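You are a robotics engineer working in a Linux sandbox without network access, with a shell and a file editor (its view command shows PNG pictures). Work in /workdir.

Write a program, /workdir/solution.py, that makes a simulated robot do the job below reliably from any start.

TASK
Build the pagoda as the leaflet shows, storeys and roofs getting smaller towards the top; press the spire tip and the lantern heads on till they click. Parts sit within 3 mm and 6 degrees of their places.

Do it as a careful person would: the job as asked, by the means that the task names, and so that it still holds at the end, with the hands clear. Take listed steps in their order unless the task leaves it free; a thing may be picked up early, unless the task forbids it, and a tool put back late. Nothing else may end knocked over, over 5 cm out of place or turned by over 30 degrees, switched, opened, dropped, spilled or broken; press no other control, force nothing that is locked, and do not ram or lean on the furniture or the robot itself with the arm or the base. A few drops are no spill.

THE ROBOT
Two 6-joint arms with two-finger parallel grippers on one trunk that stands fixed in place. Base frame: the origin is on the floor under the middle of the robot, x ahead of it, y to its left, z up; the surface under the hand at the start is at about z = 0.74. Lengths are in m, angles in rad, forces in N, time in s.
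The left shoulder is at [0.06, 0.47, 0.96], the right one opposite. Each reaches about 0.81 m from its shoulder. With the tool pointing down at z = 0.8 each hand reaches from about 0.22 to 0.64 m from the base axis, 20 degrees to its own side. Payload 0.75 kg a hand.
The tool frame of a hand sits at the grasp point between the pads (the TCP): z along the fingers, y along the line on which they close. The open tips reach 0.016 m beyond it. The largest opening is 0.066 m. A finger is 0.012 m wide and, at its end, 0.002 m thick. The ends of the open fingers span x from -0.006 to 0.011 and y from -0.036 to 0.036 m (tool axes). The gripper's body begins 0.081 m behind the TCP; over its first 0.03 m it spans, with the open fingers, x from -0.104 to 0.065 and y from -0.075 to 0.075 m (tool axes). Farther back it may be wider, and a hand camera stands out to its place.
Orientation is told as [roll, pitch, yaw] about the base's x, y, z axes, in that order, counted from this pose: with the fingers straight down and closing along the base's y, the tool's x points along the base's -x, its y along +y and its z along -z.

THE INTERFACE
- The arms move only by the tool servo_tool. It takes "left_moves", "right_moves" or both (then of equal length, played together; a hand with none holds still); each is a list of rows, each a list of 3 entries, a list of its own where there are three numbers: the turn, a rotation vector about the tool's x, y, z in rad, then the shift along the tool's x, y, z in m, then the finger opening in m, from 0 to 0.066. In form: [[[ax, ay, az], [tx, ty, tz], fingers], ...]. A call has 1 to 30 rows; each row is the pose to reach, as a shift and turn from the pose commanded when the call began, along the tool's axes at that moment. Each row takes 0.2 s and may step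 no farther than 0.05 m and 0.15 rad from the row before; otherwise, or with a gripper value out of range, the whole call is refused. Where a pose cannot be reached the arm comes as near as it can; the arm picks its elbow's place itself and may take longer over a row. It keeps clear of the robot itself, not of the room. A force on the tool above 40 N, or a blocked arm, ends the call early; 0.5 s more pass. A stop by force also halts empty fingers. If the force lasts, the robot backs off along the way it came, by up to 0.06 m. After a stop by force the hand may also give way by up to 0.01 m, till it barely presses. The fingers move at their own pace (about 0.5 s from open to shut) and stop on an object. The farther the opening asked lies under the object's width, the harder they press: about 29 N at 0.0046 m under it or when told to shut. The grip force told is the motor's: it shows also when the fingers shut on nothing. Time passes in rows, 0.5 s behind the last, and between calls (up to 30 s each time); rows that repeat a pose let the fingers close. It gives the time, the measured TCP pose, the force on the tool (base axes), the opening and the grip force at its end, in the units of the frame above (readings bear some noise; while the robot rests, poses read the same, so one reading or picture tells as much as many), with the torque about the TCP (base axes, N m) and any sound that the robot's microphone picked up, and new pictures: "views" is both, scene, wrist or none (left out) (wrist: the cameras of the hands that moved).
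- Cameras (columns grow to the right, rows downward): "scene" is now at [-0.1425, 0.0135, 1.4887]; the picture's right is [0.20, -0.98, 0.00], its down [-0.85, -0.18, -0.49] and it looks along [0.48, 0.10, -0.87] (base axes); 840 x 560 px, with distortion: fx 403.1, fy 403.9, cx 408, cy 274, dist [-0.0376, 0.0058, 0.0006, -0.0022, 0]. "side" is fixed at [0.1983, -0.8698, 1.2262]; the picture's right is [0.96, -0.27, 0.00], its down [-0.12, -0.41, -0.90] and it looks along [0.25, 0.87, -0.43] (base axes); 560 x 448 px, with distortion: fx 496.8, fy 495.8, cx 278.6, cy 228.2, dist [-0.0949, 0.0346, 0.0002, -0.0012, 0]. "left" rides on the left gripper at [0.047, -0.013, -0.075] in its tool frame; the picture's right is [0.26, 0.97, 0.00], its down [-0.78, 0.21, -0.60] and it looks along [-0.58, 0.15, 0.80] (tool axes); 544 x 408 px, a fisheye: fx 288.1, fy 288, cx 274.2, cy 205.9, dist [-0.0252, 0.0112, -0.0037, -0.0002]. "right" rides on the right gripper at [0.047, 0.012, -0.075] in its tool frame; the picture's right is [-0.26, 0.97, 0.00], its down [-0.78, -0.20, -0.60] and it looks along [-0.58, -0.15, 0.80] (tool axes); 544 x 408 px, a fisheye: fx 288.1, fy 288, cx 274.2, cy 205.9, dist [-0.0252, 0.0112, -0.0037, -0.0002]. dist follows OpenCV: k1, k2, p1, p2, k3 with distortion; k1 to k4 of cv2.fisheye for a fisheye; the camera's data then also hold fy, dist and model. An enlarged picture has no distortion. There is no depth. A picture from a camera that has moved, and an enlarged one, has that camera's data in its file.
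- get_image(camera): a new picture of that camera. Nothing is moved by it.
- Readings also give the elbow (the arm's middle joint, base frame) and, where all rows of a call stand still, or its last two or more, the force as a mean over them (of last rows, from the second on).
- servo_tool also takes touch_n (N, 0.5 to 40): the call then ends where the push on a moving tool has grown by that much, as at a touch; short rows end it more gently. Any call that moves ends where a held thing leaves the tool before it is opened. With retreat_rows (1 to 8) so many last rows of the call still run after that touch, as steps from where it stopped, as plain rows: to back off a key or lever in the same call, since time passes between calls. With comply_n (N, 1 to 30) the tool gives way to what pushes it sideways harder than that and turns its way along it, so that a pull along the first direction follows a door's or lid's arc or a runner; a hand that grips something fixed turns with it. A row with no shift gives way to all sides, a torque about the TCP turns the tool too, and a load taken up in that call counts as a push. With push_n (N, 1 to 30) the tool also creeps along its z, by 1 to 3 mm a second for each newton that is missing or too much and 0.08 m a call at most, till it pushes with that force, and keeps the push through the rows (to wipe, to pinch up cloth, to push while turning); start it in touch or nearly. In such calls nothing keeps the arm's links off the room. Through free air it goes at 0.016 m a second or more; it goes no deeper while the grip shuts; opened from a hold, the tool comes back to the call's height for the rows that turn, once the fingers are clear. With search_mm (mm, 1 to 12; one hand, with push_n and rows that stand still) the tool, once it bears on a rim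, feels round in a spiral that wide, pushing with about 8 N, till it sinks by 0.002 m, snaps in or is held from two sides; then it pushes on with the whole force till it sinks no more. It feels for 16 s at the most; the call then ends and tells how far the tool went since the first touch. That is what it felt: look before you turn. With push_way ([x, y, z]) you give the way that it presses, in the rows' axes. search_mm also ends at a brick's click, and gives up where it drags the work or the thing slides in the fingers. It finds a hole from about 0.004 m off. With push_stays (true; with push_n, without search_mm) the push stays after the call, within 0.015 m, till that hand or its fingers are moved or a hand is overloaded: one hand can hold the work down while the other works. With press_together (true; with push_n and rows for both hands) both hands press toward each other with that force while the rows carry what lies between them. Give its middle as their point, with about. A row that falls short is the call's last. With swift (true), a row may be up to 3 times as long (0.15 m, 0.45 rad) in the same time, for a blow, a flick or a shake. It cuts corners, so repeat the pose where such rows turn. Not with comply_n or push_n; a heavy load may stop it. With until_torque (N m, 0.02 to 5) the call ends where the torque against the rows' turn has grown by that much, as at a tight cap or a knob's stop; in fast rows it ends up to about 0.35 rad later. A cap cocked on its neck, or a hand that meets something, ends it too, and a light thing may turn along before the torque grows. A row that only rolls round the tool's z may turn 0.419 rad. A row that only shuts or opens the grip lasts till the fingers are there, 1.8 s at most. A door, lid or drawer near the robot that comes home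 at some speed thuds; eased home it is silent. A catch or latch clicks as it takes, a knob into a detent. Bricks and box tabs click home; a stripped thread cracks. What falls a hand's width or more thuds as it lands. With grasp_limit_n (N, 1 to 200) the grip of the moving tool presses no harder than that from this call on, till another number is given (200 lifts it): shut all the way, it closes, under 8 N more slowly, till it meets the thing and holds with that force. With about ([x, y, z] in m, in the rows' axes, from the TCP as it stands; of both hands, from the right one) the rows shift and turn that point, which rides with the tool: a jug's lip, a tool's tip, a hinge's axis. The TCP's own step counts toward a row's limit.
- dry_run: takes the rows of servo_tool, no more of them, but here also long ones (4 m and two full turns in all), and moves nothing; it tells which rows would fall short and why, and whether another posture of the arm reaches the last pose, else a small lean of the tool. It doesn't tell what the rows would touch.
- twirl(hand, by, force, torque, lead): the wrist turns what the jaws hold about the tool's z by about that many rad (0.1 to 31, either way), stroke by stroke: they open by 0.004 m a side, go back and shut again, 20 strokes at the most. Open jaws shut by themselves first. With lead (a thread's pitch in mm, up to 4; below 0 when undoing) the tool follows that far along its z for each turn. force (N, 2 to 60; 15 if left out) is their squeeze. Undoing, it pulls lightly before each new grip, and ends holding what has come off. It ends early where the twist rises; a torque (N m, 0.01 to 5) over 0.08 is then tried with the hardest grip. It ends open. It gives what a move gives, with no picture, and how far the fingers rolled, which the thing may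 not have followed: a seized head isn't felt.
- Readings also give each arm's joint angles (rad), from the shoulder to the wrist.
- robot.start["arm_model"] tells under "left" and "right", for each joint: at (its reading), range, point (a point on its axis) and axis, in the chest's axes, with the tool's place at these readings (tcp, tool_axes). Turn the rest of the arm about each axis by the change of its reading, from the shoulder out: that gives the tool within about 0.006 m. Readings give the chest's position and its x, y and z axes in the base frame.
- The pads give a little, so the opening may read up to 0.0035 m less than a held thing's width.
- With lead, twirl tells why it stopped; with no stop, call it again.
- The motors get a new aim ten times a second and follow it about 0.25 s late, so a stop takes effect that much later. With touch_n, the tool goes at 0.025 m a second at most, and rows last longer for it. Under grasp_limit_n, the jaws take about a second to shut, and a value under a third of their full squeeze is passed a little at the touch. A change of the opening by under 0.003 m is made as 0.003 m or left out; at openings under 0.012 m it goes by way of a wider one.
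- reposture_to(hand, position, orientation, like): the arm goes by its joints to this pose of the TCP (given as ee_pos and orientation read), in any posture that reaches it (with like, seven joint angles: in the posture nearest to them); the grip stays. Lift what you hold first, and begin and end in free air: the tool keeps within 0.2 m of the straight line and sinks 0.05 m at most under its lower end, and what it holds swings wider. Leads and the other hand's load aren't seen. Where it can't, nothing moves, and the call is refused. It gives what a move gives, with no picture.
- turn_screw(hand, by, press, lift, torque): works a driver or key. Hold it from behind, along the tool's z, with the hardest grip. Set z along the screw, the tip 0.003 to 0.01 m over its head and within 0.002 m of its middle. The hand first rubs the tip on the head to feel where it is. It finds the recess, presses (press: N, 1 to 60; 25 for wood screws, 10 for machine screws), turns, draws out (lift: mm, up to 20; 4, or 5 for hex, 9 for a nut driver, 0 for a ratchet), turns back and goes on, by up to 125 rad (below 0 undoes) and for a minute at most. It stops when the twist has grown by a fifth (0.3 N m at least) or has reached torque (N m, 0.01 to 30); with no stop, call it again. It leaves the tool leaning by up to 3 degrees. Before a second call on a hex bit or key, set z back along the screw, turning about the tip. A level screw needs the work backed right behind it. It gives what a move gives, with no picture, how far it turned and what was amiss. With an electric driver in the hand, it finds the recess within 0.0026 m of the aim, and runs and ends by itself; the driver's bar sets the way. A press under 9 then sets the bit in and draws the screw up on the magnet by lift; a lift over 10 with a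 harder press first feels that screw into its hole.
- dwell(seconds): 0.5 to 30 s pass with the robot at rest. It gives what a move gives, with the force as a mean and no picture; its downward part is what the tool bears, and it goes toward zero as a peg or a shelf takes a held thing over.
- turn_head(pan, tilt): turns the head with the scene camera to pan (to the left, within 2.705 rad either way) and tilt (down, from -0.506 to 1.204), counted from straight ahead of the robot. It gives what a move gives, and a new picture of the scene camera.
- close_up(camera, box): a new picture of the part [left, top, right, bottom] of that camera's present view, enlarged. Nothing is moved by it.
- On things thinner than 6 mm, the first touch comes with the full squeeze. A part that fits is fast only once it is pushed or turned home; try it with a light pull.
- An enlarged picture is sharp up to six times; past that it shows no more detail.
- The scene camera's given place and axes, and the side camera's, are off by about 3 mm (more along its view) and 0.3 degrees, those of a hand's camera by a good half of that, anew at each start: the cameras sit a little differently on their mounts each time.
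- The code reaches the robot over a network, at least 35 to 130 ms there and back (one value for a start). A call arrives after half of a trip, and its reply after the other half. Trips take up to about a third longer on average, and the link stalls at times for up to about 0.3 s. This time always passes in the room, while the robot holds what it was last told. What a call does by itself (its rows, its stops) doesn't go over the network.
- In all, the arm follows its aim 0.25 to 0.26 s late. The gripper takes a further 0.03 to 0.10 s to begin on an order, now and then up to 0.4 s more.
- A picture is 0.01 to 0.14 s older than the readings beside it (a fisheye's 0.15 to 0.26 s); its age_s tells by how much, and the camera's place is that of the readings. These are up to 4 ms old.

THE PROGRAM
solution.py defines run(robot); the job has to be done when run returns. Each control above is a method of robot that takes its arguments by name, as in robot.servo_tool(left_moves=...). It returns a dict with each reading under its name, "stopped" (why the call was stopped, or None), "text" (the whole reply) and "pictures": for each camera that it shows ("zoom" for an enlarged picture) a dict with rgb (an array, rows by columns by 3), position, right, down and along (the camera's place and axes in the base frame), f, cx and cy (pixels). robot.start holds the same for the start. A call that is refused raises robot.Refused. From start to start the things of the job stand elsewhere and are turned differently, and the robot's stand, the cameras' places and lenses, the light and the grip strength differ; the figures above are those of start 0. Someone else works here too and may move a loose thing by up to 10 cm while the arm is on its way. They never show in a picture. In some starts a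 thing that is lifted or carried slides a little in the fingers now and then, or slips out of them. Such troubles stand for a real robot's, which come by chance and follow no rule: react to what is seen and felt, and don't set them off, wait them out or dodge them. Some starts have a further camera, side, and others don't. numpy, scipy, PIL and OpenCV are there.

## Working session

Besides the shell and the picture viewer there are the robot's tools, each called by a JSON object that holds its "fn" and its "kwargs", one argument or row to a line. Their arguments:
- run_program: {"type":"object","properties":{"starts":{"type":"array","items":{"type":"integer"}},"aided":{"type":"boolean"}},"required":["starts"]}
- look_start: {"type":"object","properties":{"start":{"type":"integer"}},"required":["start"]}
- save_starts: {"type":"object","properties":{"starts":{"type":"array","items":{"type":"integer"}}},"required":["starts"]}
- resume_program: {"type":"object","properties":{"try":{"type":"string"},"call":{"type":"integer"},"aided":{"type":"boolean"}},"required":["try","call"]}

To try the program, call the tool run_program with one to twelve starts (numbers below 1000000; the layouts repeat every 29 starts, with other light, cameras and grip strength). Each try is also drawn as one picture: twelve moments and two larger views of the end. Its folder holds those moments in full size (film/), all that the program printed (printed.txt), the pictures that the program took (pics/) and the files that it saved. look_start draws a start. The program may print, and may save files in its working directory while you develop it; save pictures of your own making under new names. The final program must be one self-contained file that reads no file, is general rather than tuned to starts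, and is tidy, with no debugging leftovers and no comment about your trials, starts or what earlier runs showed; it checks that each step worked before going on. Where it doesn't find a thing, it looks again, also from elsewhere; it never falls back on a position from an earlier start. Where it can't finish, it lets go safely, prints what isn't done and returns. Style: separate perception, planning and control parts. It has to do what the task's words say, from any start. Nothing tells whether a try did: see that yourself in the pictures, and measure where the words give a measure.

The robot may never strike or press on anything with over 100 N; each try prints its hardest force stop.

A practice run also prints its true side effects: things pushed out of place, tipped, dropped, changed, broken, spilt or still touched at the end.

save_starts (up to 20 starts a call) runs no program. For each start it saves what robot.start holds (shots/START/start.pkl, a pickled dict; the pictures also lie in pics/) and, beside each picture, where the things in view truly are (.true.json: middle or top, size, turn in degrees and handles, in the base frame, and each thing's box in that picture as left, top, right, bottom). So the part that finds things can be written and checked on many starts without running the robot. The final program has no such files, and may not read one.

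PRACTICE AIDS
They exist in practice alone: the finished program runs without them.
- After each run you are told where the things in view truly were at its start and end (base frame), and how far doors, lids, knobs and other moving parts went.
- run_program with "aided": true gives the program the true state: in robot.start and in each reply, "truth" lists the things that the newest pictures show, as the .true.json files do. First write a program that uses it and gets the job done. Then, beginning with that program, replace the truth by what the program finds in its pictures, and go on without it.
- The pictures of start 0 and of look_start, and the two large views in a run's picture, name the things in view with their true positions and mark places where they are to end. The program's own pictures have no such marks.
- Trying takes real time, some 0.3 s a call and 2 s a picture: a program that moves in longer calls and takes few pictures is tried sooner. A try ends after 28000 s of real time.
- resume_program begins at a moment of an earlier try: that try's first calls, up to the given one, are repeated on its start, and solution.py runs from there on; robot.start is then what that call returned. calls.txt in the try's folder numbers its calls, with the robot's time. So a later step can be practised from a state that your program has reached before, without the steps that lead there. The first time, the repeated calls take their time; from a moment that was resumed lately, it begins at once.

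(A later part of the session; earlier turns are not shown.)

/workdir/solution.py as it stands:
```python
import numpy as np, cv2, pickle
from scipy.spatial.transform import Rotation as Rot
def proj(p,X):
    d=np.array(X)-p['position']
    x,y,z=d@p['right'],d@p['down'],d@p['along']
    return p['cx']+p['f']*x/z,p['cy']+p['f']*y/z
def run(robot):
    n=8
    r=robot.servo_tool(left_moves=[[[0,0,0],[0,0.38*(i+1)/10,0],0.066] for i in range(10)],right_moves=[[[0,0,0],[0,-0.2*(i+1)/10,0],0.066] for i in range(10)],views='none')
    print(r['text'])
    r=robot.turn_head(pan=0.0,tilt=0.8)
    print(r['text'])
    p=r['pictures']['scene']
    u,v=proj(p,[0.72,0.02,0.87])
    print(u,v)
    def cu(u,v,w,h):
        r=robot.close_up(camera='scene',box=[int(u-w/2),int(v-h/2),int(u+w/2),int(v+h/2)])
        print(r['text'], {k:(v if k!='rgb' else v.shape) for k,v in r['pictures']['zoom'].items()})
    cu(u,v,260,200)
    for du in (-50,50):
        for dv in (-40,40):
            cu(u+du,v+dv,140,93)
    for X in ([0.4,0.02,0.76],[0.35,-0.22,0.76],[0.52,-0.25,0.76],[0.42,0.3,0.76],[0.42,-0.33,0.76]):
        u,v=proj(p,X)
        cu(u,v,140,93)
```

View /workdir/pics/m.png

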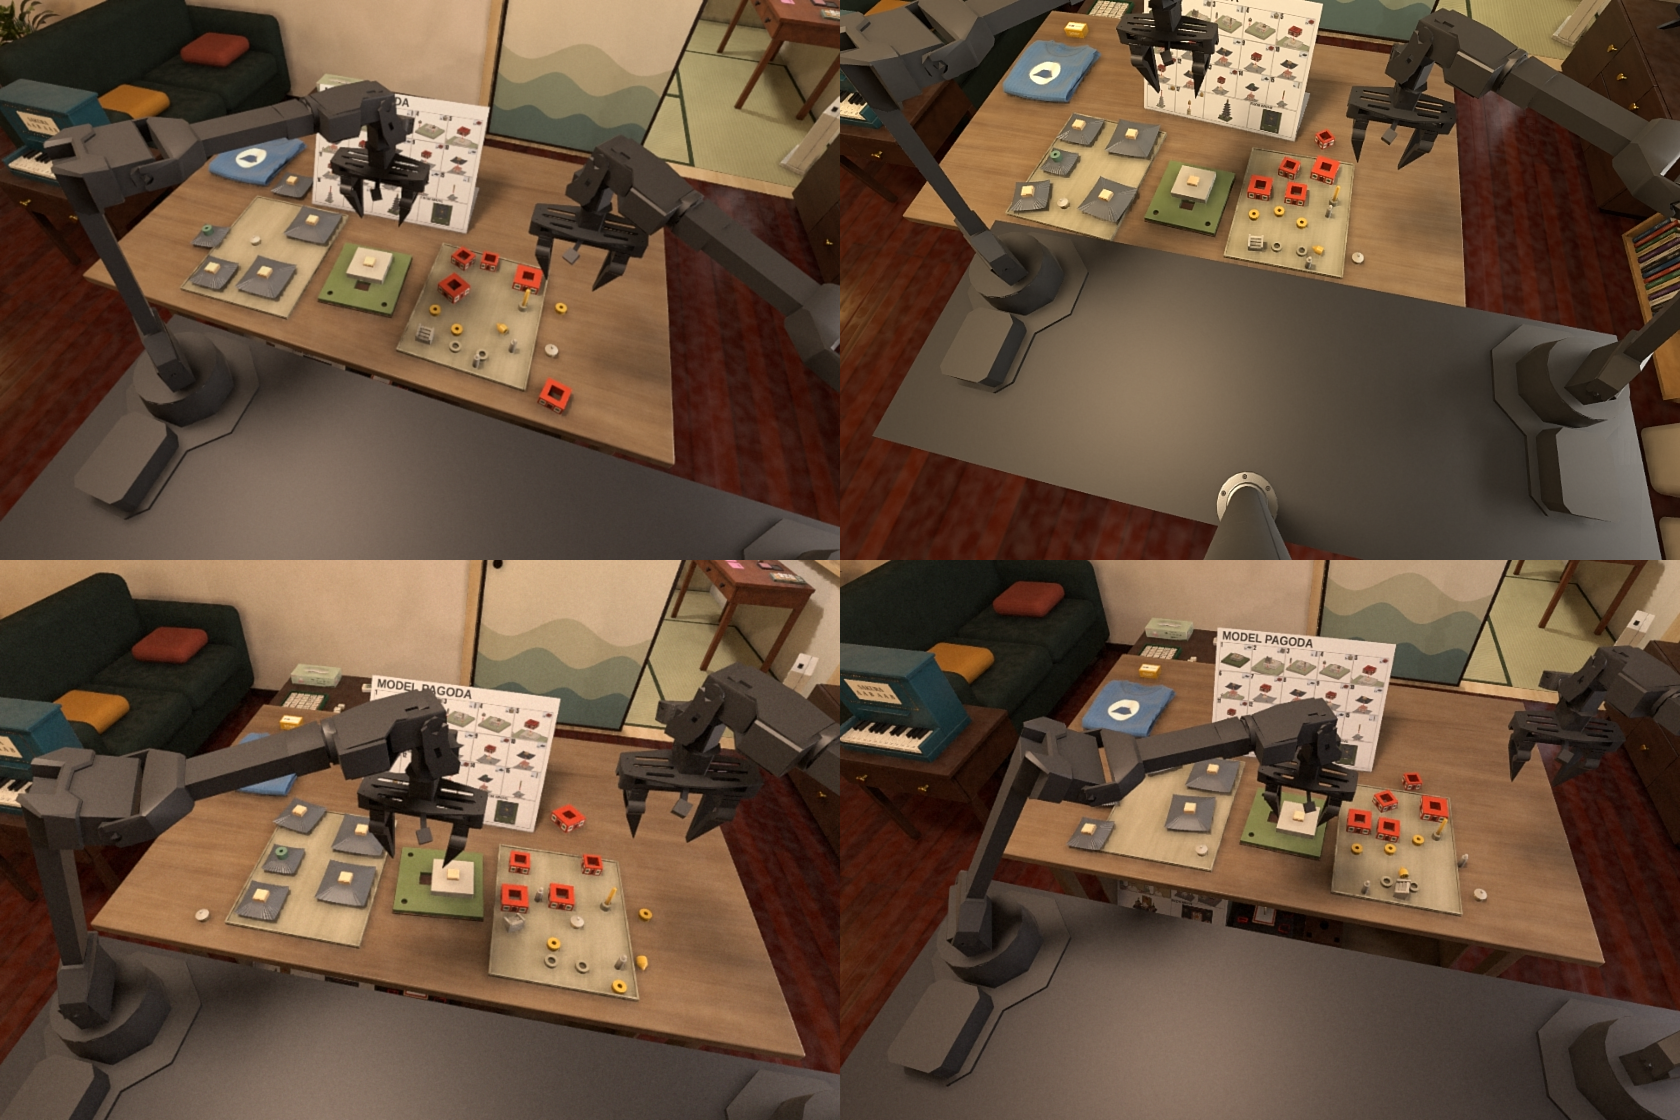

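View /workdir/pics/m2.png

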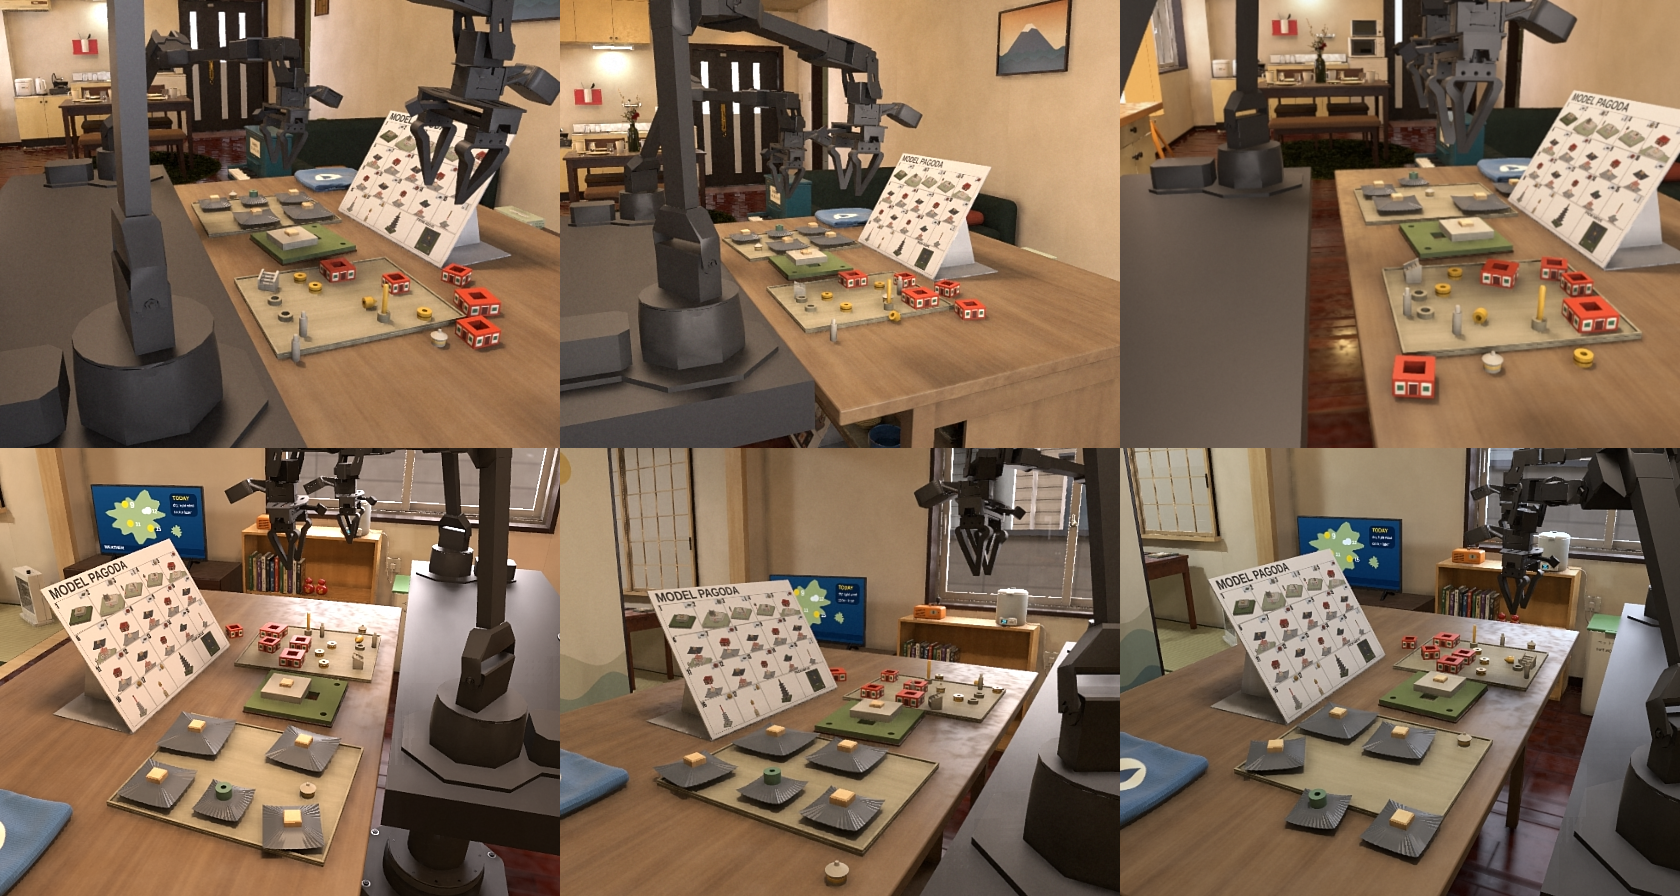

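```bash
cd /workdir
cat > dev/lib0.py <<'E'
import numpy as np, cv2, pickle, time
from scipy.spatial.transform import Rotation as Rot
R0=np.diag([-1.,1.,-1.])
SH={'left':np.array([.06,.47,.96]),'right':np.array([.06,-.47,.96])}
UP,FORE,HAND,OFF=0.30594,0.3,0.1997,0.1974
def rv(v): return Rot.from_rotvec(v).as_matrix()
def rx(a): return rv([a,0,0])
def ry(a): return rv([0,a,0])
def rz(a): return rv([0,0,a])
def log(R): return Rot.from_matrix(R).as_rotvec()
def T(R=np.eye(3),p=(0,0,0)):
    M=np.eye(4);M[:3,:3]=R;M[:3,3]=p;return M
inv=np.linalg.inv
def read(r,h): return T(Rot.from_euler('xyz',r[h+'_orientation']).as_matrix()@R0,r[h+'_ee_pos'])
def fk(h,q):
    A=rz(q[0]); e=SH[h]+A@ry(q[1]+OFF)@[0,0,UP]
    B=A@ry(q[1]+q[2]); w=e+B@[0,0,FORE]
    R=B@rz(q[3])@ry(q[4])@rz(q[5])
    return T(R,w+R[:,2]*HAND)
def ik(h,M):
    w=M[:3,3]-M[:3,2]*HAND-SH[h]
    q0=np.arctan2(w[1],w[0]); d=np.linalg.norm(w)
    c=(d*d-UP*UP-FORE*FORE)/(2*UP*FORE)
    if abs(c)>1: return None
    bend=np.arccos(c)
    a=np.arctan2(np.hypot(w[0],w[1]),w[2])-np.arctan2(FORE*np.sin(bend),UP+FORE*np.cos(bend))
    q1=a-OFF;q2=bend+OFF
    W=(rz(q0)@ry(q1+q2)).T@M[:3,:3]
    q3,q4,q5=Rot.from_matrix(W).as_euler('ZYZ')
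    return np.array([q0,q1,q2,q3,q4,q5])
def down(p,yaw=0,tilt=0): return T(rz(yaw)@ry(-tilt)@R0,p)
def interp(A,B,s): return T(A[:3,:3]@rv(s*log(A[:3,:3].T@B[:3,:3])),A[:3,3]+s*(B[:3,3]-A[:3,3]))
class Bot:
    def __init__(s,robot):
        s.robot=robot;s.r=robot.start
        s.cmd={h:read(s.r,h) for h in SH}; s.grip={h:0.066 for h in SH}; s.log=[]
    def pose(s,h): return read(s.r,h)
    def play(s,paths,grip=None,views='none',**kw):
        n=max(len(p) for p in paths.values())
        for h in paths:
            if grip is not None: s.grip[h]=grip
        for i in range(0,n,30):
            a={}
            for h,p in paths.items():
                p=(p+[p[-1]]*n)[i:min(n,i+30)]
                C=inv(s.cmd[h])
                a[h+'_moves']=[[log((C@M)[:3,:3]).tolist(),(C@M)[:3,3].tolist(),s.grip[h]] for M in p]
                s.cmd[h]=p[-1]
            s.r=s.robot.servo_tool(views=views if i+30>=n else 'none',**a,**kw)
            if s.r['stopped']: print('stopped',s.r['stopped']);break
        return s.r
    def line(s,h,B,step=0.03,ang=0.1,A=None):
        A=s.cmd[h] if A is None else A
        n=int(max(1,np.ceil(np.linalg.norm(B[:3,3]-A[:3,3])/step),np.ceil(np.linalg.norm(log(A[:3,:3].T@B[:3,:3]))/ang)))
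        return [interp(A,B,(i+1)/n) for i in range(n)]
    def jpath(s,h,B):
        qa,qb=ik(h,s.cmd[h]),ik(h,B)
        for n in range(1,200):
            P=[fk(h,qa+(qb-qa)*i/n) for i in range(n+1)]
            if all(np.linalg.norm(a[:3,3]-b[:3,3])<.04 and np.linalg.norm(log(a[:3,:3].T@b[:3,:3]))<.13 for a,b in zip(P,P[1:])): return P[1:]
    def zoom(s,cam,box):
        return s.robot.close_up(camera=cam,box=[int(round(b)) for b in box])['pictures']['zoom']
def proj(p,X):
    d=np.atleast_2d(X)-p['position']
    x,y,z=d@p['right'],d@p['down'],d@p['along']
    if p.get('model')=='fisheye':
        r=np.hypot(x,y)+1e-12;t=np.arctan2(r,z);k=p['dist'];t2=t*t
        g=t*(1+t2*(k[0]+t2*(k[1]+t2*(k[2]+t2*k[3]))))/r
        a,b=x*g,y*g
    else:
        a,b=x/z,y/z
        if 'dist' in p:
            k=p['dist'];r2=a*a+b*b;g=1+r2*(k[0]+r2*(k[1]+r2*k[4]))
            a,b=a*g+2*k[2]*a*b+k[3]*(r2+2*a*a),b*g+k[2]*(r2+2*b*b)+2*k[3]*a*b
    return np.stack([p['cx']+p['f']*a,p['cy']+p.get('fy',p['f'])*b],-1)
PARK={'left':down([.10,.78,1.10],1.45),'right':down([.10,-.78,1.10],-1.45)}
E
cat > dev/e1.py <<'E'
def run(robot):
    b=Bot(robot)
    c=[t for t in robot.start['truth'] if t['name']=='pagoda base'][0]['centre'] if isinstance(robot.start['truth'],list) else None
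    if c is None: print(robot.start['truth'])
    b.play({h:b.jpath(h,PARK[h]) for h in SH})
    r=robot.turn_head(pan=float(np.arctan2(c[1],c[0]+.14)),tilt=0.88)
    p=r['pictures']['scene']
    for X in ([c[0]+.03,c[1]+.32,.76],[c[0]+.03,c[1]-.32,.76]):
        u,v=proj(p,X)[0]
        b.zoom('scene',[u-140,v-93,u+140,v+93])
    u,v=proj(p,c)[0]
    b.zoom('scene',[u-70,v-47,u+70,v+47])
E
cat dev/lib0.py dev/e1.py > solution.py; python3 - <<'E'
import sys;sys.path.insert(0,'dev')
from lib0 import *
s=pickle.load(open('shots/0/start.pkl','rb'))
for h in SH: print(ik(h,read(s,h)).round(3),s[h+'_joint angles'], ik(h,PARK[h]).round(2))
E
```

```text
[-1.091  0.518  0.868  0.     1.781 -1.084] [1.091, 0.52, 0.0, 0.866, 0.0, 1.782, 1.084] [ 1.44 -0.15  1.61 -0.    1.68 -0.01]
[ 4.190e-01 -1.840e-01  1.852e+00 -1.000e-03  1.492e+00  4.170e-01] [0.419, -0.182, 0.0, 1.85, -0.002, 1.494, 0.415] [-1.44 -0.15  1.61  0.    1.68  0.01]
```

{"fn": "run_program", "kwargs": {
  "starts": [15],
  "aided": true
}}

```text
start 15: the program ran to its end; ended at 9 s after 6 calls; force stops 0; side effects: none; picture: runs/005_start15/film.png
truly, at the start (base frame, m): pagoda base middle [0.448, 0.328, 0.76], turned -86.0 degrees; stone stairs middle [0.338, 0.155, 0.761], turned -91.0 degrees; first storey middle [0.555, -0.018, 0.758], turned -91.0 degrees; first roof middle [0.559, 0.52, 0.762], turned -88.0 degrees; second storey middle [0.476, 0.132, 0.758], turned 59.0 degrees; second roof middle [0.369, 0.541, 0.762], turned 1.0 degrees; third storey middle [0.294, -0.112, 0.752], turned -103.0 degrees; third roof middle [0.691, 0.653, 0.756], turned -88.0 degrees; fourth storey middle [0.569, 0.135, 0.758], turned -114.0 degrees; fourth roof middle [0.34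, 0.66, 0.762], turned -88.0 degrees; fifth storey middle [0.581, 0.074, 0.758], turned -179.0 degrees; fifth roof middle [0.443, 0.747, 0.759], turned 96.0 degrees; spire middle [0.48, -0.022, 0.777], turned -91.0 degrees; spire ring middle [0.408, 0.154, 0.752], turned -91.0 degrees; spire ring middle [0.375, 0.097, 0.752], turned -8.0 degrees; spire ring middle [0.506, -0.101, 0.746], turned -102.0 degrees
truly, at the end (base frame, m): pagoda base middle [0.448, 0.328, 0.76], turned -86.0 degrees; stone stairs middle [0.338, 0.155, 0.761], turned -91.0 degrees; first storey middle [0.555, -0.018, 0.758], turned -91.0 degrees; first roof middle [0.559, 0.52, 0.762], turned -88.0 degrees; second storey middle [0.476, 0.132, 0.758], turned 59.0 degrees; second roof middle [0.369, 0.541, 0.762], turned 1.0 degrees; third storey middle [0.294, -0.112, 0.752], turned -103.0 degrees; third roof middle [0.691, 0.653, 0.756], turned -88.0 degrees; fourth storey middle [0.569, 0.135, 0.758], turned -114.0 degrees; fourth roof middle [0.34, 0.66, 0.762], turned -88.0 degrees; fifth storey middle [0.581, 0.074, 0.758], turned -179.0 degrees; fifth roof middle [0.443, 0.747, 0.759], turned 96.0 degrees; spire middle [0.48, -0.022, 0.777], turned -91.0 degrees; spire ring middle [0.408, 0.154, 0.752], turned -91.0 degrees; spire ring middle [0.375, 0.097, 0.752], turned -8.0 degrees; spire ring middle [0.506, -0.101, 0.746], turned -102.0 degrees
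```

```bash
cd /workdir; ls runs/005_start15/pics; python3 - <<'E'
import cv2,numpy as np,glob
ims=[cv2.imread(f) for f in sorted(glob.glob('runs/005_start15/pics/*.png'))[4:]]
ims=[cv2.resize(i,(840,560)) for i in ims]
cv2.imwrite('pics/m.png',np.vstack([np.hstack(ims[k:k+2]) for k in (0,2)]))
E
```

```text
000_left.json
000_left.png
000_right.json
000_right.png
000_scene.json
000_scene.png
000_side.json
000_side.png
004_scene.json
004_scene.png
005_zoom.json
005_zoom.png
006_zoom.json
006_zoom.png
007_zoom.json
007_zoom.png
```

View /workdir/pics/m.png

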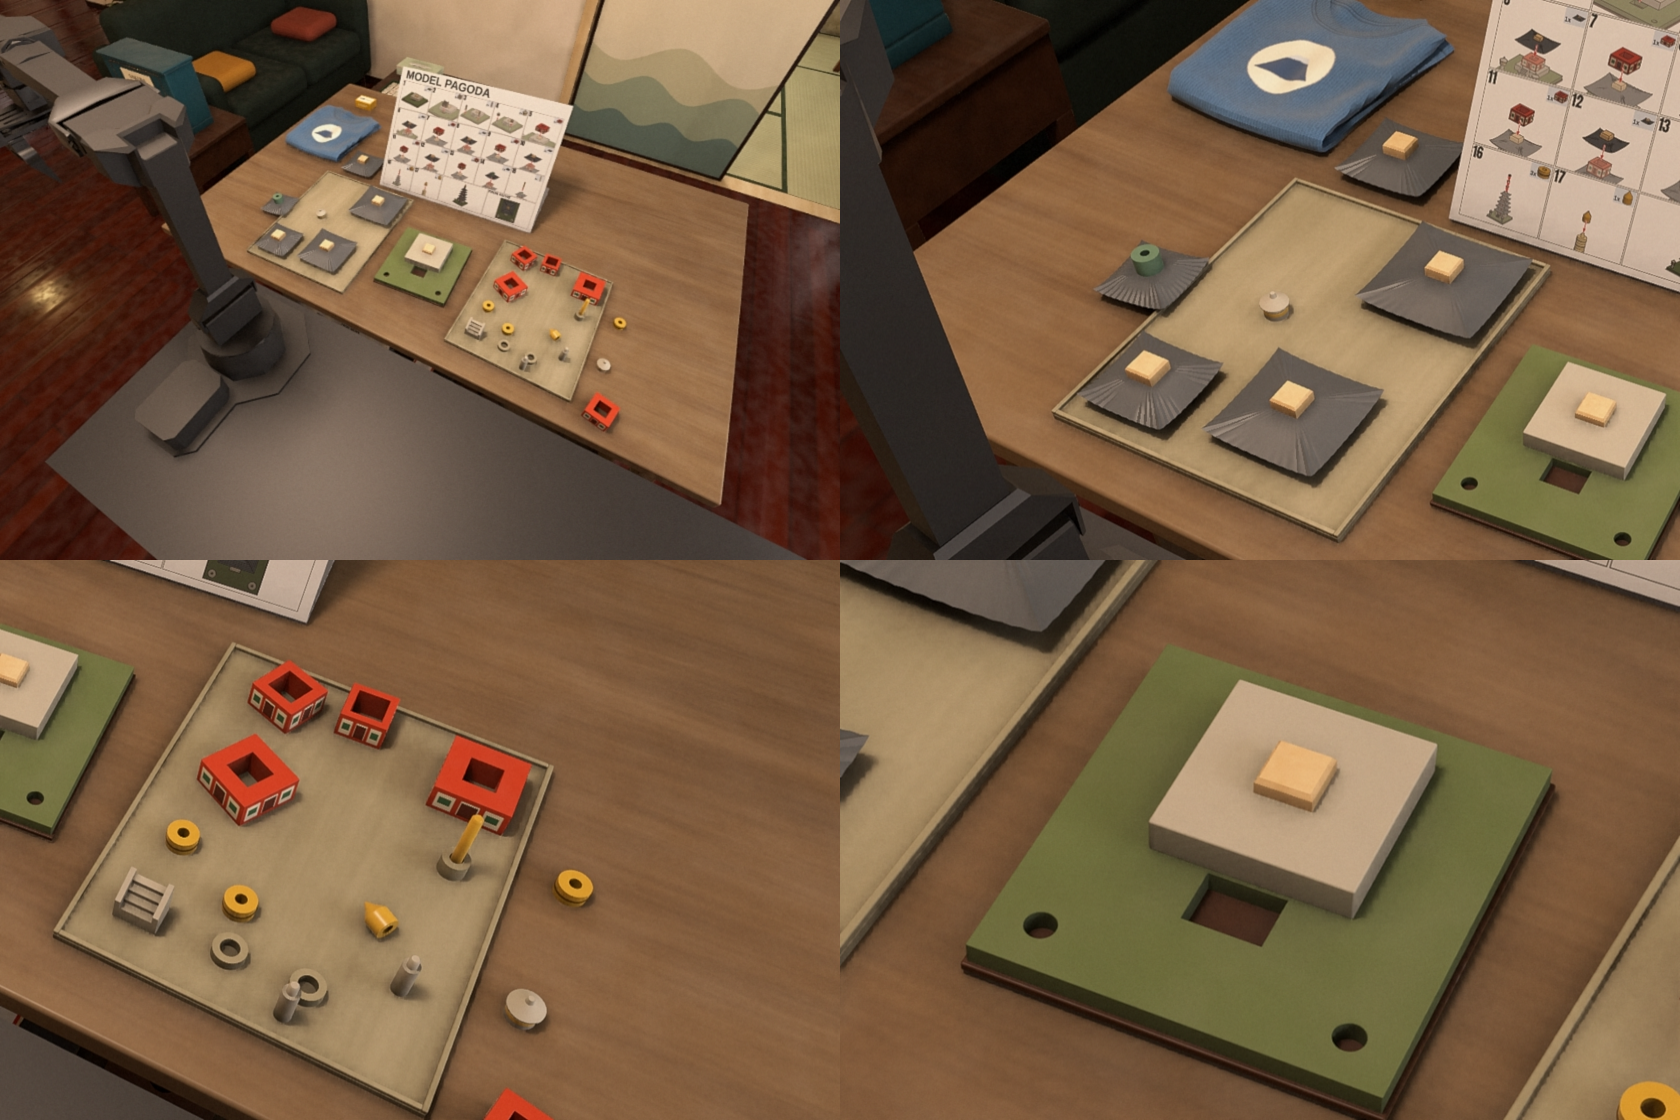

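```bash
cd /workdir; cat > dev/e2.py <<'E'
def run(robot):
    b=Bot(robot); rec=[]
    c=np.array([t for t in robot.start['truth'] if t['name']=='pagoda base'][0]['centre'])
    b.play({h:b.jpath(h,PARK[h]) for h in SH})
    r=robot.turn_head(pan=float(np.arctan2(c[1],c[0]+.14)),tilt=0.88)
    p=r['pictures']['scene']; rec.append(('scene',None,r))
    u,v=proj(p,c)[0]
    rec.append(('zoom',None,b.zoom('scene',[u-70,v-47,u+70,v+47])))
    h='left'; az=np.arctan2(*(c-SH[h])[1::-1])
    def go(M,tag,j=False):
        r=b.play({h:b.jpath(h,M) if j else b.line(h,M)},views='wrist')
        rec.append((tag,b.cmd[h].copy(),r))
    go(down([c[0],c[1],.95],az),'a',True)
    rng=np.random.default_rng(0)
    for i in range(24):
        while True:
            M=down(c+[rng.uniform(-.04,.04),rng.uniform(-.04,.04),rng.uniform(.07,.2)],az+rng.uniform(-.5,.5),rng.uniform(-.1,.6))
            M[:3,:3]=M[:3,:3]@rz(rng.uniform(-1.5,1.5))
            if ik(h,M) is not None and ik(h,M)[2]>.5: break
        go(M,'rand')
    M0=down([c[0],c[1],.84],az,0.2)
    go(M0,'s')
    for ax in range(3):
        for d in (1,2,3,5,8,7,6,5,3,0):
            M=M0.copy();M[ax,3]+=d*.001
            go(M,f'step{ax}')
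    pickle.dump(rec,open('rec.pkl','wb'))
E
cat dev/lib0.py dev/e2.py > solution.py
```

```text
(no output)
```

{"fn": "run_program", "kwargs": {
  "starts": [2,10],
  "aided": true
}}

```text
start 2: the program ran to its end; ended at 106 s after 59 calls; force stops 0; side effects: none; picture: runs/006_start2/film.png
truly, at the start (base frame, m): pagoda base middle [0.417, 0.104, 0.76], turned -88.0 degrees; stone stairs middle [0.4, -0.108, 0.761], turned 5.0 degrees; first storey middle [0.55, -0.22, 0.758], turned -90.0 degrees; first roof middle [0.555, 0.327, 0.762], turned -99.0 degrees; second storey middle [0.475, -0.05, 0.758], turned -90.0 degrees; second roof middle [0.407, 0.286, 0.762], turned 95.0 degrees; third storey middle [0.509, -0.132, 0.758], turned 72.0 degrees; third roof middle [0.592, 0.471, 0.762], turned -157.0 degrees; fourth storey middle [0.55, -0.05, 0.758], turned -90.0 degrees; fourth roof middle [0.343, 0.458, 0.762], turned -90.0 degrees; fifth storey middle [0.689, -0.179, 0.752], turned 113.0 degrees; fifth roof middle [0.436, 0.497, 0.765], turned 90.0 degrees; spire middle [0.475, -0.225, 0.777], turned -90.0 degrees; spire ring middle [0.351, -0.1, 0.752], turned 120.0 degrees; spire ring middle [0.407, -0.049, 0.752], turned 92.0 degrees; spire ring middle [0.374, -0.298, 0.746], turned -72.0 degrees
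truly, at the end (base frame, m): pagoda base middle [0.417, 0.104, 0.76], turned -88.0 degrees; stone stairs middle [0.4, -0.108, 0.761], turned 5.0 degrees; first storey middle [0.55, -0.22, 0.758], turned -90.0 degrees; first roof middle [0.555, 0.327, 0.762], turned -99.0 degrees; second storey middle [0.475, -0.05, 0.758], turned -90.0 degrees; second roof middle [0.407, 0.286, 0.762], turned 95.0 degrees; third storey middle [0.509, -0.132, 0.758], turned 72.0 degrees; third roof middle [0.592, 0.471, 0.762], turned -157.0 degrees; fourth storey middle [0.55, -0.05, 0.758], turned -90.0 degrees; fourth roof middle [0.343, 0.458, 0.762], turned -90.0 degrees; fifth storey middle [0.689, -0.179, 0.752], turned 113.0 degrees; fifth roof middle [0.436, 0.497, 0.765], turned 90.0 degrees; spire middle [0.475, -0.225, 0.777], turned -90.0 degrees; spire ring middle [0.351, -0.1, 0.752], turned 120.0 degrees; spire ring middle [0.407, -0.049, 0.752], turned 92.0 degrees; spire ring middle [0.374, -0.298, 0.746], turned -72.0 degrees

start 10: the program ran to its end; ended at 102 s after 59 calls; force stops 0; side effects: none; picture: runs/006_start10/film.png
truly, at the start (base frame, m): pagoda base middle [0.373, 0.177, 0.76], turned -105.0 degrees; stone stairs middle [0.28, 0.0, 0.761], turned -90.0 degrees; first storey middle [0.642, -0.12, 0.752], turned 180.0 degrees; first roof middle [0.506, 0.369, 0.762], turned -94.0 degrees; second storey middle [0.425, 0.0, 0.758], turned -90.0 degrees; second roof middle [0.367, 0.376, 0.762], turned -94.0 degrees; third storey middle [0.473, -0.256, 0.752], turned 73.0 degrees; third roof middle [0.556, 0.514, 0.762], turned -90.0 degrees; fourth storey middle [0.5, -0.025, 0.758], turned -99.0 degrees;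 fourth roof middle [0.315, 0.501, 0.762], turned -34.0 degrees; fifth storey middle [0.52, -0.104, 0.758], turned -12.0 degrees; fifth roof middle [0.44, 0.541, 0.765], turned 122.0 degrees; spire middle [0.425, -0.175, 0.777], turned -90.0 degrees; spire ring middle [0.359, -0.023, 0.752], turned 153.0 degrees; spire ring middle [0.263, -0.178, 0.752], turned 108.0 degrees; spire ring middle [0.313, -0.117, 0.752], turned 165.0 degrees
truly, at the end (base frame, m): pagoda base middle [0.373, 0.177, 0.76], turned -105.0 degrees; stone stairs middle [0.28, 0.0, 0.761], turned -90.0 degrees; first storey middle [0.642, -0.12, 0.752], turned 180.0 degrees; first roof middle [0.506, 0.369, 0.762], turned -94.0 degrees; second storey middle [0.425, 0.0, 0.758], turned -90.0 degrees; second roof middle [0.367, 0.376, 0.762], turned -94.0 degrees; third storey middle [0.473, -0.256, 0.752], turned 73.0 degrees; third roof middle [0.556, 0.514, 0.762], turned -90.0 degrees; fourth storey middle [0.5, -0.025, 0.758], turned -99.0 degrees; fourth roof middle [0.315, 0.501, 0.762], turned -34.0 degrees; fifth storey middle [0.52, -0.104, 0.758], turned -12.0 degrees; fifth roof middle [0.44, 0.541, 0.765], turned 122.0 degrees; spire middle [0.425, -0.175, 0.777], turned -90.0 degrees; spire ring middle [0.359, -0.023, 0.752], turned 153.0 degrees; spire ring middle [0.263, -0.178, 0.752], turned 108.0 degrees; spire ring middle [0.313, -0.117, 0.752], turned 165.0 degrees
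```

```bash
cd /workdir; ls runs runs/006*
```

```text
runs:
003_start1
004_start0
005_start15
006_start10
006_start2

runs/006_start10:
calls.txt
film
film.png
pics
printed.txt
rec.pkl
solution.py

runs/006_start2:
calls.txt
film
film.png
pics
printed.txt
rec.pkl
solution.py
```

```bash
cd /workdir; cat runs/006_start2/printed.txt; python3 - <<'E'
import sys;sys.path.insert(0,'dev')
from lib0 import *
np.set_printoptions(precision=1,suppress=True,linewidth=150)
rec=pickle.load(open('runs/006_start2/rec.pkl','rb'))
for tag,C,r in rec[2:]:
    M=read(r,'left')
    print(tag,(M[:3,3]-C[:3,3])*1e3,np.degrees(log(M[:3,:3]@C[:3,:3].T)),(M[:3,3]-rec[27][1][:3,3])*1e3 if tag[0]=='s' else '',r['left_ft_force'])
ims=[rec[i][2]['pictures']['left']['rgb'] for i in (2,3,4,5,6,27)]
cv2.imwrite('pics/m.png',np.vstack([np.hstack(ims[k:k+3]) for k in (0,3)])[:,:,::-1])
E
```

```text
a [-2.7 -1.6  0.4] [-0.2  0.5 -0. ]  [-5.2, 5.6, -0.1]
rand [-1.5 -3.5  5.6] [-0.6  0.  -0. ]  [-0.6, 0.2, 1.3]
rand [  0.2 -16.6 -42.2] [-23.3  26.   71.1]  [4.0, -4.2, -3.4]
rand [-19.6  37.7 -65.1] [  35.1  -45.  -138.7]  [4.9, -5.0, -2.1]
rand [30.7  4.1 31.5] [  27.2  -34.7 -121.7]  [-5.6, 4.7, 1.6]
rand [-76.   16.6  -2.2] [  28.   -34.6 -123.4]  [4.9, -4.4, -0.4]
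rand [-29.6 -14.1  25. ] [  27.7  -35.1 -123.5]  [-3.8, 4.4, -0.4]
rand [-33.9 -33.8  17. ] [  27.3  -33.8 -123.1]  [-0.2, 0.0, -2.6]
rand [-33.7   4.4  21.4] [  28.   -35.7 -122.5]  [0.7, -0.3, 2.5]
rand [ 22.2 -12.6  34.1] [  28.   -35.3 -123.9]  [-5.9, 5.4, -1.5]
rand [-14.7  44.6   6.2] [  27.6  -34.5 -123.3]  [3.3, -3.4, -0.4]
rand [-1.4 22.9 20.4] [  27.8  -35.2 -123.1]  [-4.7, 3.8, 1.3]
rand [ 24.5 -39.6   7.4] [ 21.9 -35.9 -78.3]  [-5.1, 4.6, -0.3]
rand [  0.9 -58.3   0.9] [ 22.5 -35.2 -79.3]  [4.8, -5.4, -1.8]
rand [-89.2 -59.4 -19.6] [ 22.8 -35.9 -79.4]  [-1.5, 3.9, -0.5]
rand [-25.8 -39.   -8.5] [ 22.5 -36.3 -78.7]  [1.7, -2.0, 0.3]
rand [  -8.7 -103.3   36.2] [ 23.6 -33.2 -73.5]  [-5.8, 2.2, 1.8]
rand [-21.4 -34.2  -8.2] [ 24.9 -32.1 -74.3]  [0.9, 0.8, -3.3]
rand [-23.5 -89.1  26.4] [ 23.8 -33.2 -73.8]  [-5.2, 5.0, 1.0]
rand [ -8.5 -18.8  -9.8] [ 24.4 -33.2 -74.5]  [5.3, -5.8, -1.5]
rand [-92.1 -53.6 -12.6] [ 24.4 -33.1 -73.4]  [-5.4, 5.5, -2.1]
rand [-73.  -21.7 -29.3] [ 24.2 -33.  -73.7]  [3.1, -5.5, -1.2]
rand [-59.3 -51.6  -2.1] [ 24.2 -33.4 -73.7]  [-3.8, 5.6, 1.9]
rand [-43.7 -68.   -1. ] [ 24.7 -32.2 -74. ]  [4.0, -6.6, -1.6]
rand [-84.  -65.  -13.6] [ 24.6 -32.5 -74.1]  [5.2, -6.5, -1.0]
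s [ -6.8 -41.7  10.2] [ 23.8 -33.7 -72.6] [ -6.8 -41.7  10.2] [-0.9, 1.3, 2.9]
step0 [ -7.5 -41.9  10.4] [ 23.9 -33.8 -73. ] [ -6.5 -41.9  10.4] [-0.3, 0.6, 2.2]
step0 [ -8.6 -41.6   9.6] [ 23.9 -33.7 -73. ] [ -6.6 -41.6   9.6] [-1.1, 1.9, 1.7]
step0 [ -9.9 -41.5   9.4] [ 24.1 -33.6 -73.2] [ -6.9 -41.5   9.4] [-2.5, 4.0, 1.3]
step0 [-11.7 -42.1   8.4] [ 24.2 -33.4 -73.3] [ -6.7 -42.1   8.4] [-4.0, 5.5, 2.0]
step0 [-14.4 -45.2   9.6] [ 24.1 -33.4 -73.2] [ -6.4 -45.2   9.6] [-4.1, 5.9, 1.0]
step0 [-13.3 -45.2   9.6] [ 24.1 -33.4 -73.2] [ -6.3 -45.2   9.6] [-2.2, 4.0, 0.8]
step0 [-12.  -46.3   9.7] [ 24.1 -33.6 -73.3] [ -6.  -46.3   9.7] [1.0, 0.6, 1.0]
step0 [-11.4 -45.8   9.3] [ 24.1 -33.7 -73.6] [ -6.4 -45.8   9.3] [1.9, -1.9, 0.4]
step0 [-10.1 -44.6   7.6] [ 24.2 -33.7 -73.7] [ -7.1 -44.6   7.6] [2.9, -2.9, 0.7]
step0 [ -8.7 -42.7   4.4] [ 24.2 -33.4 -73.9] [ -8.7 -42.7   4.4] [2.7, -3.8, -0.7]
step1 [ -9.3 -43.1   3.5] [ 24.2 -33.3 -74.1] [ -9.3 -42.1   3.5] [2.6, -4.1, -0.8]
step1 [ -9.4 -44.1   3.5] [ 24.2 -33.2 -74. ] [ -9.4 -42.1   3.5] [1.7, -3.3, -3.0]
step1 [ -9.2 -44.6   3.3] [ 24.1 -33.  -74. ] [ -9.2 -41.6   3.3] [1.9, -4.4, -2.7]
step1 [ -8.  -45.4   2.8] [ 24.2 -33.  -74. ] [ -8.  -40.4   2.8] [1.0, -2.6, -3.0]
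step1 [ -7.  -46.5   2.4] [ 24.3 -32.6 -74.2] [ -7.  -38.5   2.4] [-0.5, -0.6, -3.5]
step1 [ -7.1 -45.4   2.4] [ 24.3 -32.5 -74.2] [ -7.1 -38.4   2.4] [1.6, -1.7, -2.2]
step1 [ -6.9 -44.4   2.5] [ 24.4 -32.6 -74.2] [ -6.9 -38.4   2.5] [1.4, -3.7, -3.2]
step1 [ -6.9 -43.4   2.5] [ 24.4 -32.6 -74.2] [ -6.9 -38.4   2.5] [1.3, -1.9, -1.6]
step1 [ -6.4 -41.3   2.9] [ 24.3 -32.7 -74. ] [ -6.4 -38.3   2.9] [3.2, -3.1, -2.9]
step1 [ -6.5 -38.8   3.1] [ 24.4 -33.  -73.6] [ -6.5 -38.8   3.1] [3.7, -4.5, -0.7]
step2 [ -8.2 -37.4   0. ] [ 24.5 -32.7 -73.7] [ -8.2 -37.4   1. ] [5.3, -5.4, -2.4]
step2 [ -8.5 -37.4  -1.2] [ 24.5 -32.7 -73.7] [ -8.5 -37.4   0.8] [2.6, -2.8, -2.3]
step2 [ -9.3 -37.6  -1.6] [ 24.4 -32.6 -73.7] [ -9.3 -37.6   1.4] [3.3, -4.5, -2.7]
step2 [-10.2 -38.5  -2.3] [ 24.4 -32.7 -73.7] [-10.2 -38.5   2.7] [4.0, -5.5, -3.3]
step2 [-11.7 -38.4  -2.9] [ 24.5 -32.9 -73.8] [-11.7 -38.4   5.1] [3.7, -5.8, -3.7]
step2 [-11.9 -38.5  -2. ] [ 24.5 -32.8 -73.8] [-11.9 -38.5   5. ] [2.8, -4.9, -1.8]
step2 [-11.9 -38.5  -0.9] [ 24.5 -32.8 -73.8] [-11.9 -38.5   5.1] [3.6, -4.8, -3.1]
step2 [-11.8 -38.8   0.2] [ 24.4 -32.9 -73.8] [-11.8 -38.8   5.2] [3.0, -3.1, -2.1]
step2 [-11.7 -39.7   2.4] [ 24.4 -33.1 -73.8] [-11.7 -39.7   5.4] [0.6, -1.5, 0.3]
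step2 [-11.4 -40.5   5.7] [ 24.2 -33.4 -73.9] [-11.4 -40.5   5.7] [-0.7, 0.6, 0.8]
```

View /workdir/pics/m.png

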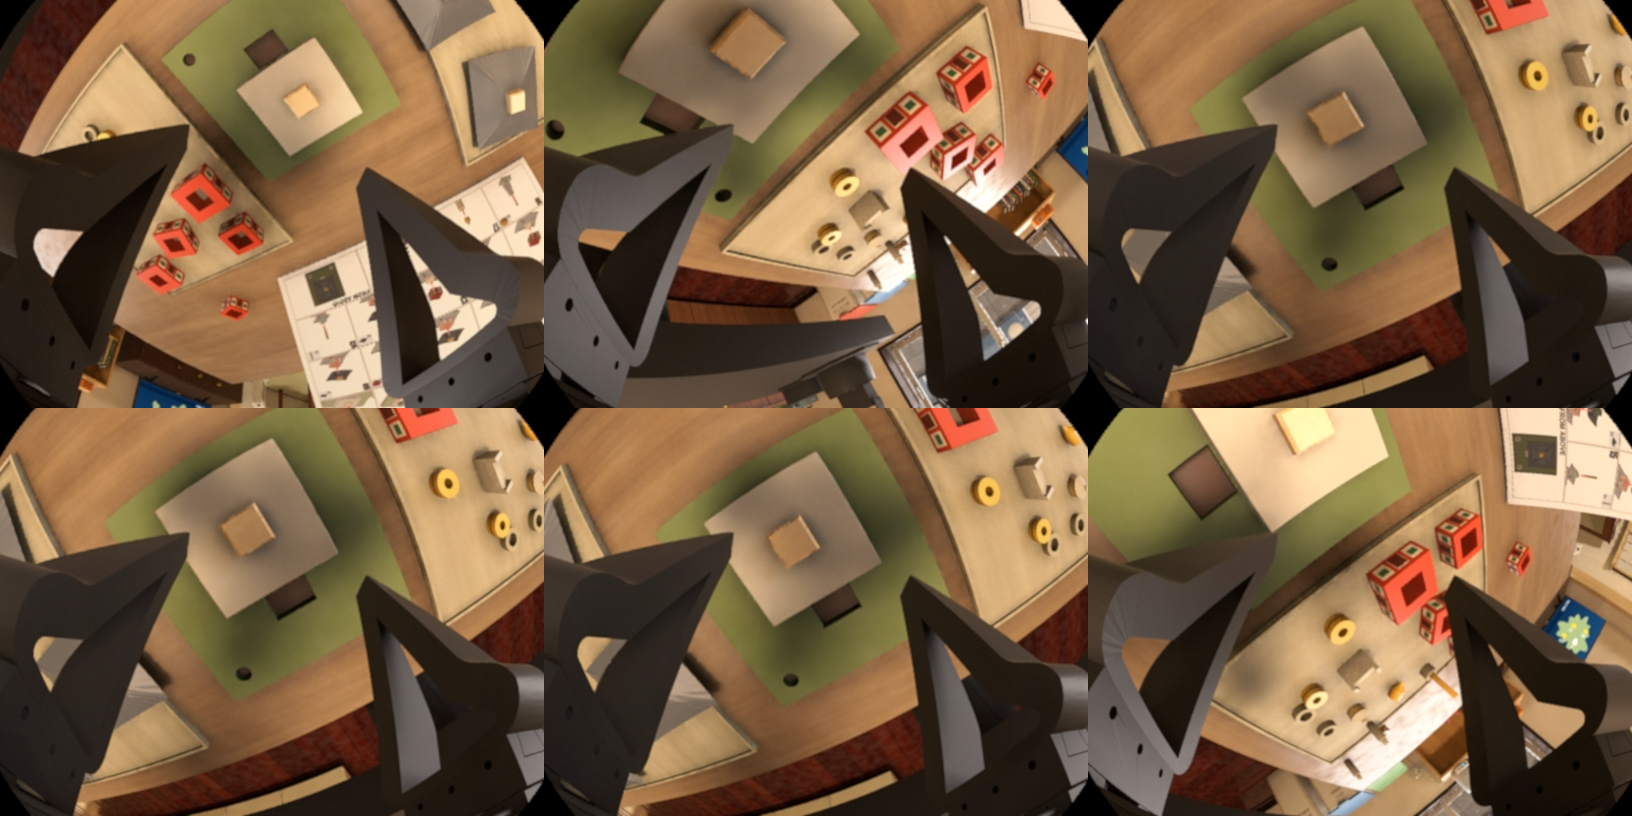

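```bash
cd /workdir; python3 - <<'E'
import sys;sys.path.insert(0,'dev')
from lib0 import *
np.set_printoptions(precision=2,suppress=True,linewidth=150)
rec=pickle.load(open('runs/006_start2/rec.pkl','rb'))
for tag,C,r in rec[2:8]:
    print(ik('left',C),r['left_joint angles'],r['stopped'],r['time'])
    print([l for l in r['text'].split('\n') if not l.startswith(('left_','right_','chest','head','time'))])
print(rec[4][2].keys())
rec=pickle.load(open('runs/006_start10/rec.pkl','rb'))
for tag,C,r in rec[2:]:
    M=read(r,'left')
    print(tag,(M[:3,3]-C[:3,3])*1e3,np.degrees(log(M[:3,:3]@C[:3,:3].T)),ik('left',C),[l for l in r['text'].split('\n') if not l.startswith(('left','right','chest','head','time'))])
    if tag=='s':break
E
```

```text
[-0.8   0.57  1.1  -0.    1.47  0.  ] [0.801, 0.572, 0.0, 1.096, 0.009, 1.477, 0.002] None 14.4
["left joints allow a turn about the tool's z of: [2.967, -2.967]"]
[-0.72  0.55  1.63 -0.44  0.6   2.12] [0.721, 0.541, 0.0, 1.627, 0.449, 0.609, -2.122] None 18.6
["left joints allow a turn about the tool's z of: [0.873, -5.061]"]
[-0.84  0.35  1.72  0.34  0.68 -2.2 ] [0.78, 0.522, 0.0, 1.527, 0.007, 0.846, -3.044] None 22.2
['left hand out of reach, approached as far as the arm can: row 15 (row 15: joint 6 at its end (1 is at the shoulder); short by 0.003 m and 0.087 rad)', "left joints allow a turn about the tool's z of: [0.0, -6.109]"]
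[-0.74  0.45  1.47 -0.26  0.76  0.65] [0.787, 0.52, 0.0, 1.527, -0.01, 0.841, -3.044] None 23.0
['left hand out of reach, approached as far as the arm can: row 1 (row 1: joint 6 at its end (1 is at the shoulder); short by 0.003 m and 0.07 rad)', "left joints allow a turn about the tool's z of: [0.0, -6.109]"]
[-0.77  0.49  1.71 -0.25  0.62  1.02] [0.789, 0.52, 0.0, 1.51, -0.03, 0.84, -3.044] None 23.9
['left hand out of reach, approached as far as the arm can: row 1 (row 1: joint 6 at its end (1 is at the shoulder); short by 0.019 m and 0.07 rad)', "left joints allow a turn about the tool's z of: [0.0, -6.109]"]
[-0.87  0.39  1.42  0.23  1.02 -0.19] [0.827, 0.105, 0.0, 1.885, 0.243, 0.66, -2.443] None 26.3
["left joints allow a turn about the tool's z of: [0.524, -5.411]"]
dict_keys(['stopped', 'text', 'time', 'left_ee_pos', 'left_orientation', 'left_ft_force', 'left_moment', 'left_grip_width', 'left_grip_force', 'left_joint angles', 'left_elbow', 'left hand out of reach, approached as far as the arm can', 'right_ee_pos', 'right_orientation', 'right_ft_force', 'right_moment', 'right_grip_width', 'right_grip_force', 'right_joint angles', 'right_elbow', "left joints allow a turn about the tool's z of", 'chest position', 'chest axes', 'head pan, tilt', 'truth', 'pictures'])
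a [-1.9  0.   3.6] [-0.25  0.23  0.2 ] [-0.75  0.28  1.57 -0.    1.29 -0.  ] []
rand [ 1.04 -5.48  4.67] [-0.77 -0.29 -0.  ] [-0.66  0.34  2.   -0.59  0.47  2.3 ] []
rand [ -0.73 -16.16 -40.27] [-24.13  24.71  70.59] [-0.81  0.12  2.06  0.4   0.57 -2.28] []
rand [-20.39  38.51 -63.26] [  37.98  -43.2  -140.83] [-0.69  0.21  1.86 -0.31  0.63  0.72] []
rand [31.62  2.09 33.42] [  30.14  -33.93 -124.31] [-0.72  0.28  2.07 -0.32  0.47  1.11] []
rand [-78.93  15.51   0.36] [  30.54  -34.22 -125.04] [-0.84  0.12  1.8   0.26  0.91 -0.25] []
rand [-31.58 -12.51  23.74] [  30.29  -33.95 -124.94] [-0.77  0.34  1.89  0.1   0.66 -0.88] []
rand [-37.47 -40.96  21.17] [  29.97  -32.91 -124.48] [-0.67  0.04  1.92 -0.09  0.89 -0.26] []
rand [-33.14   4.47  22.29] [  30.48  -34.62 -123.63] [-0.77  0.37  1.67  0.03  1.04 -0.05] []
rand [ 19.18 -13.01  34.58] [  30.55  -34.51 -125.29] [-0.68 -0.08  2.2  -0.31  0.55 -0.76] []
rand [-14.79  43.58   9.86] [  30.38  -34.63 -124.24] [-0.83  0.35  1.68  0.03  1.05 -1.73] []
rand [ 0.04 22.82 20.  ] [  30.02  -34.58 -124.44] [-0.81  0.4   1.78  0.02  0.85  0.36] []
rand [ 25.84 -39.57   3.24] [ 24.88 -34.94 -82.52] [-0.65  0.11  2.13 -0.28  0.62  1.99] []
rand [  0.17 -59.47   7.01] [ 25.15 -35.21 -82.76] [-0.67  0.1   2.07 -0.09  0.64  1.7 ] []
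rand [-92.72 -58.4  -20.9 ] [ 25.77 -35.29 -82.82] [-0.7   0.23  1.74 -0.02  0.9   0.93] []
rand [-28.17 -40.16  -5.35] [ 25.28 -36.29 -82.28] [-0.73  0.26  1.69 -0.01  1.21  0.28] []
rand [-20.39 -94.43  44.39] [ 27.38 -30.29 -70.06] [-0.72  0.27  2.2   1.03  0.21  0.08] []
rand [-38.9  -37.01   5.01] [ 28.38 -29.74 -70.53] [-0.77  0.01  1.97  0.1   0.94 -1.19] []
rand [-33.95 -83.08  33.9 ] [ 27.41 -30.49 -69.69] [-0.65  0.27  1.91 -0.02  0.75  1.37] []
rand [-24.64 -18.56   3.13] [ 27.65 -30.43 -70.45] [-0.68  0.03  2.12 -0.34  0.67 -0.67] []
rand [-106.44  -55.72   -7.78] [ 27.95 -30.55 -69.54] [-0.6   0.1   1.9  -0.39  0.76 -0.49] []
rand [-87.94 -27.62 -11.29] [ 26.9  -30.99 -69.55] [-0.79  0.21  1.66  0.01  1.2  -0.87] []
rand [-68.25 -48.77   4.71] [ 27.58 -30.52 -69.96] [-0.71  0.38  1.83 -0.13  0.63  0.51] []
rand [-54.58 -65.14   9.81] [ 28.04 -30.34 -70.16] [-0.67  0.22  2.05 -0.19  0.41  0.71] []
rand [-93.93 -65.55  -3.64] [ 28.04 -30.2  -70.19] [-0.73  0.2   1.95  0.07  0.5  -1.19] []
s [-20.3 -36.8  19.2] [ 27.22 -31.19 -68.85] [-0.75  0.33  1.91  0.    0.69 -0.  ] []
```

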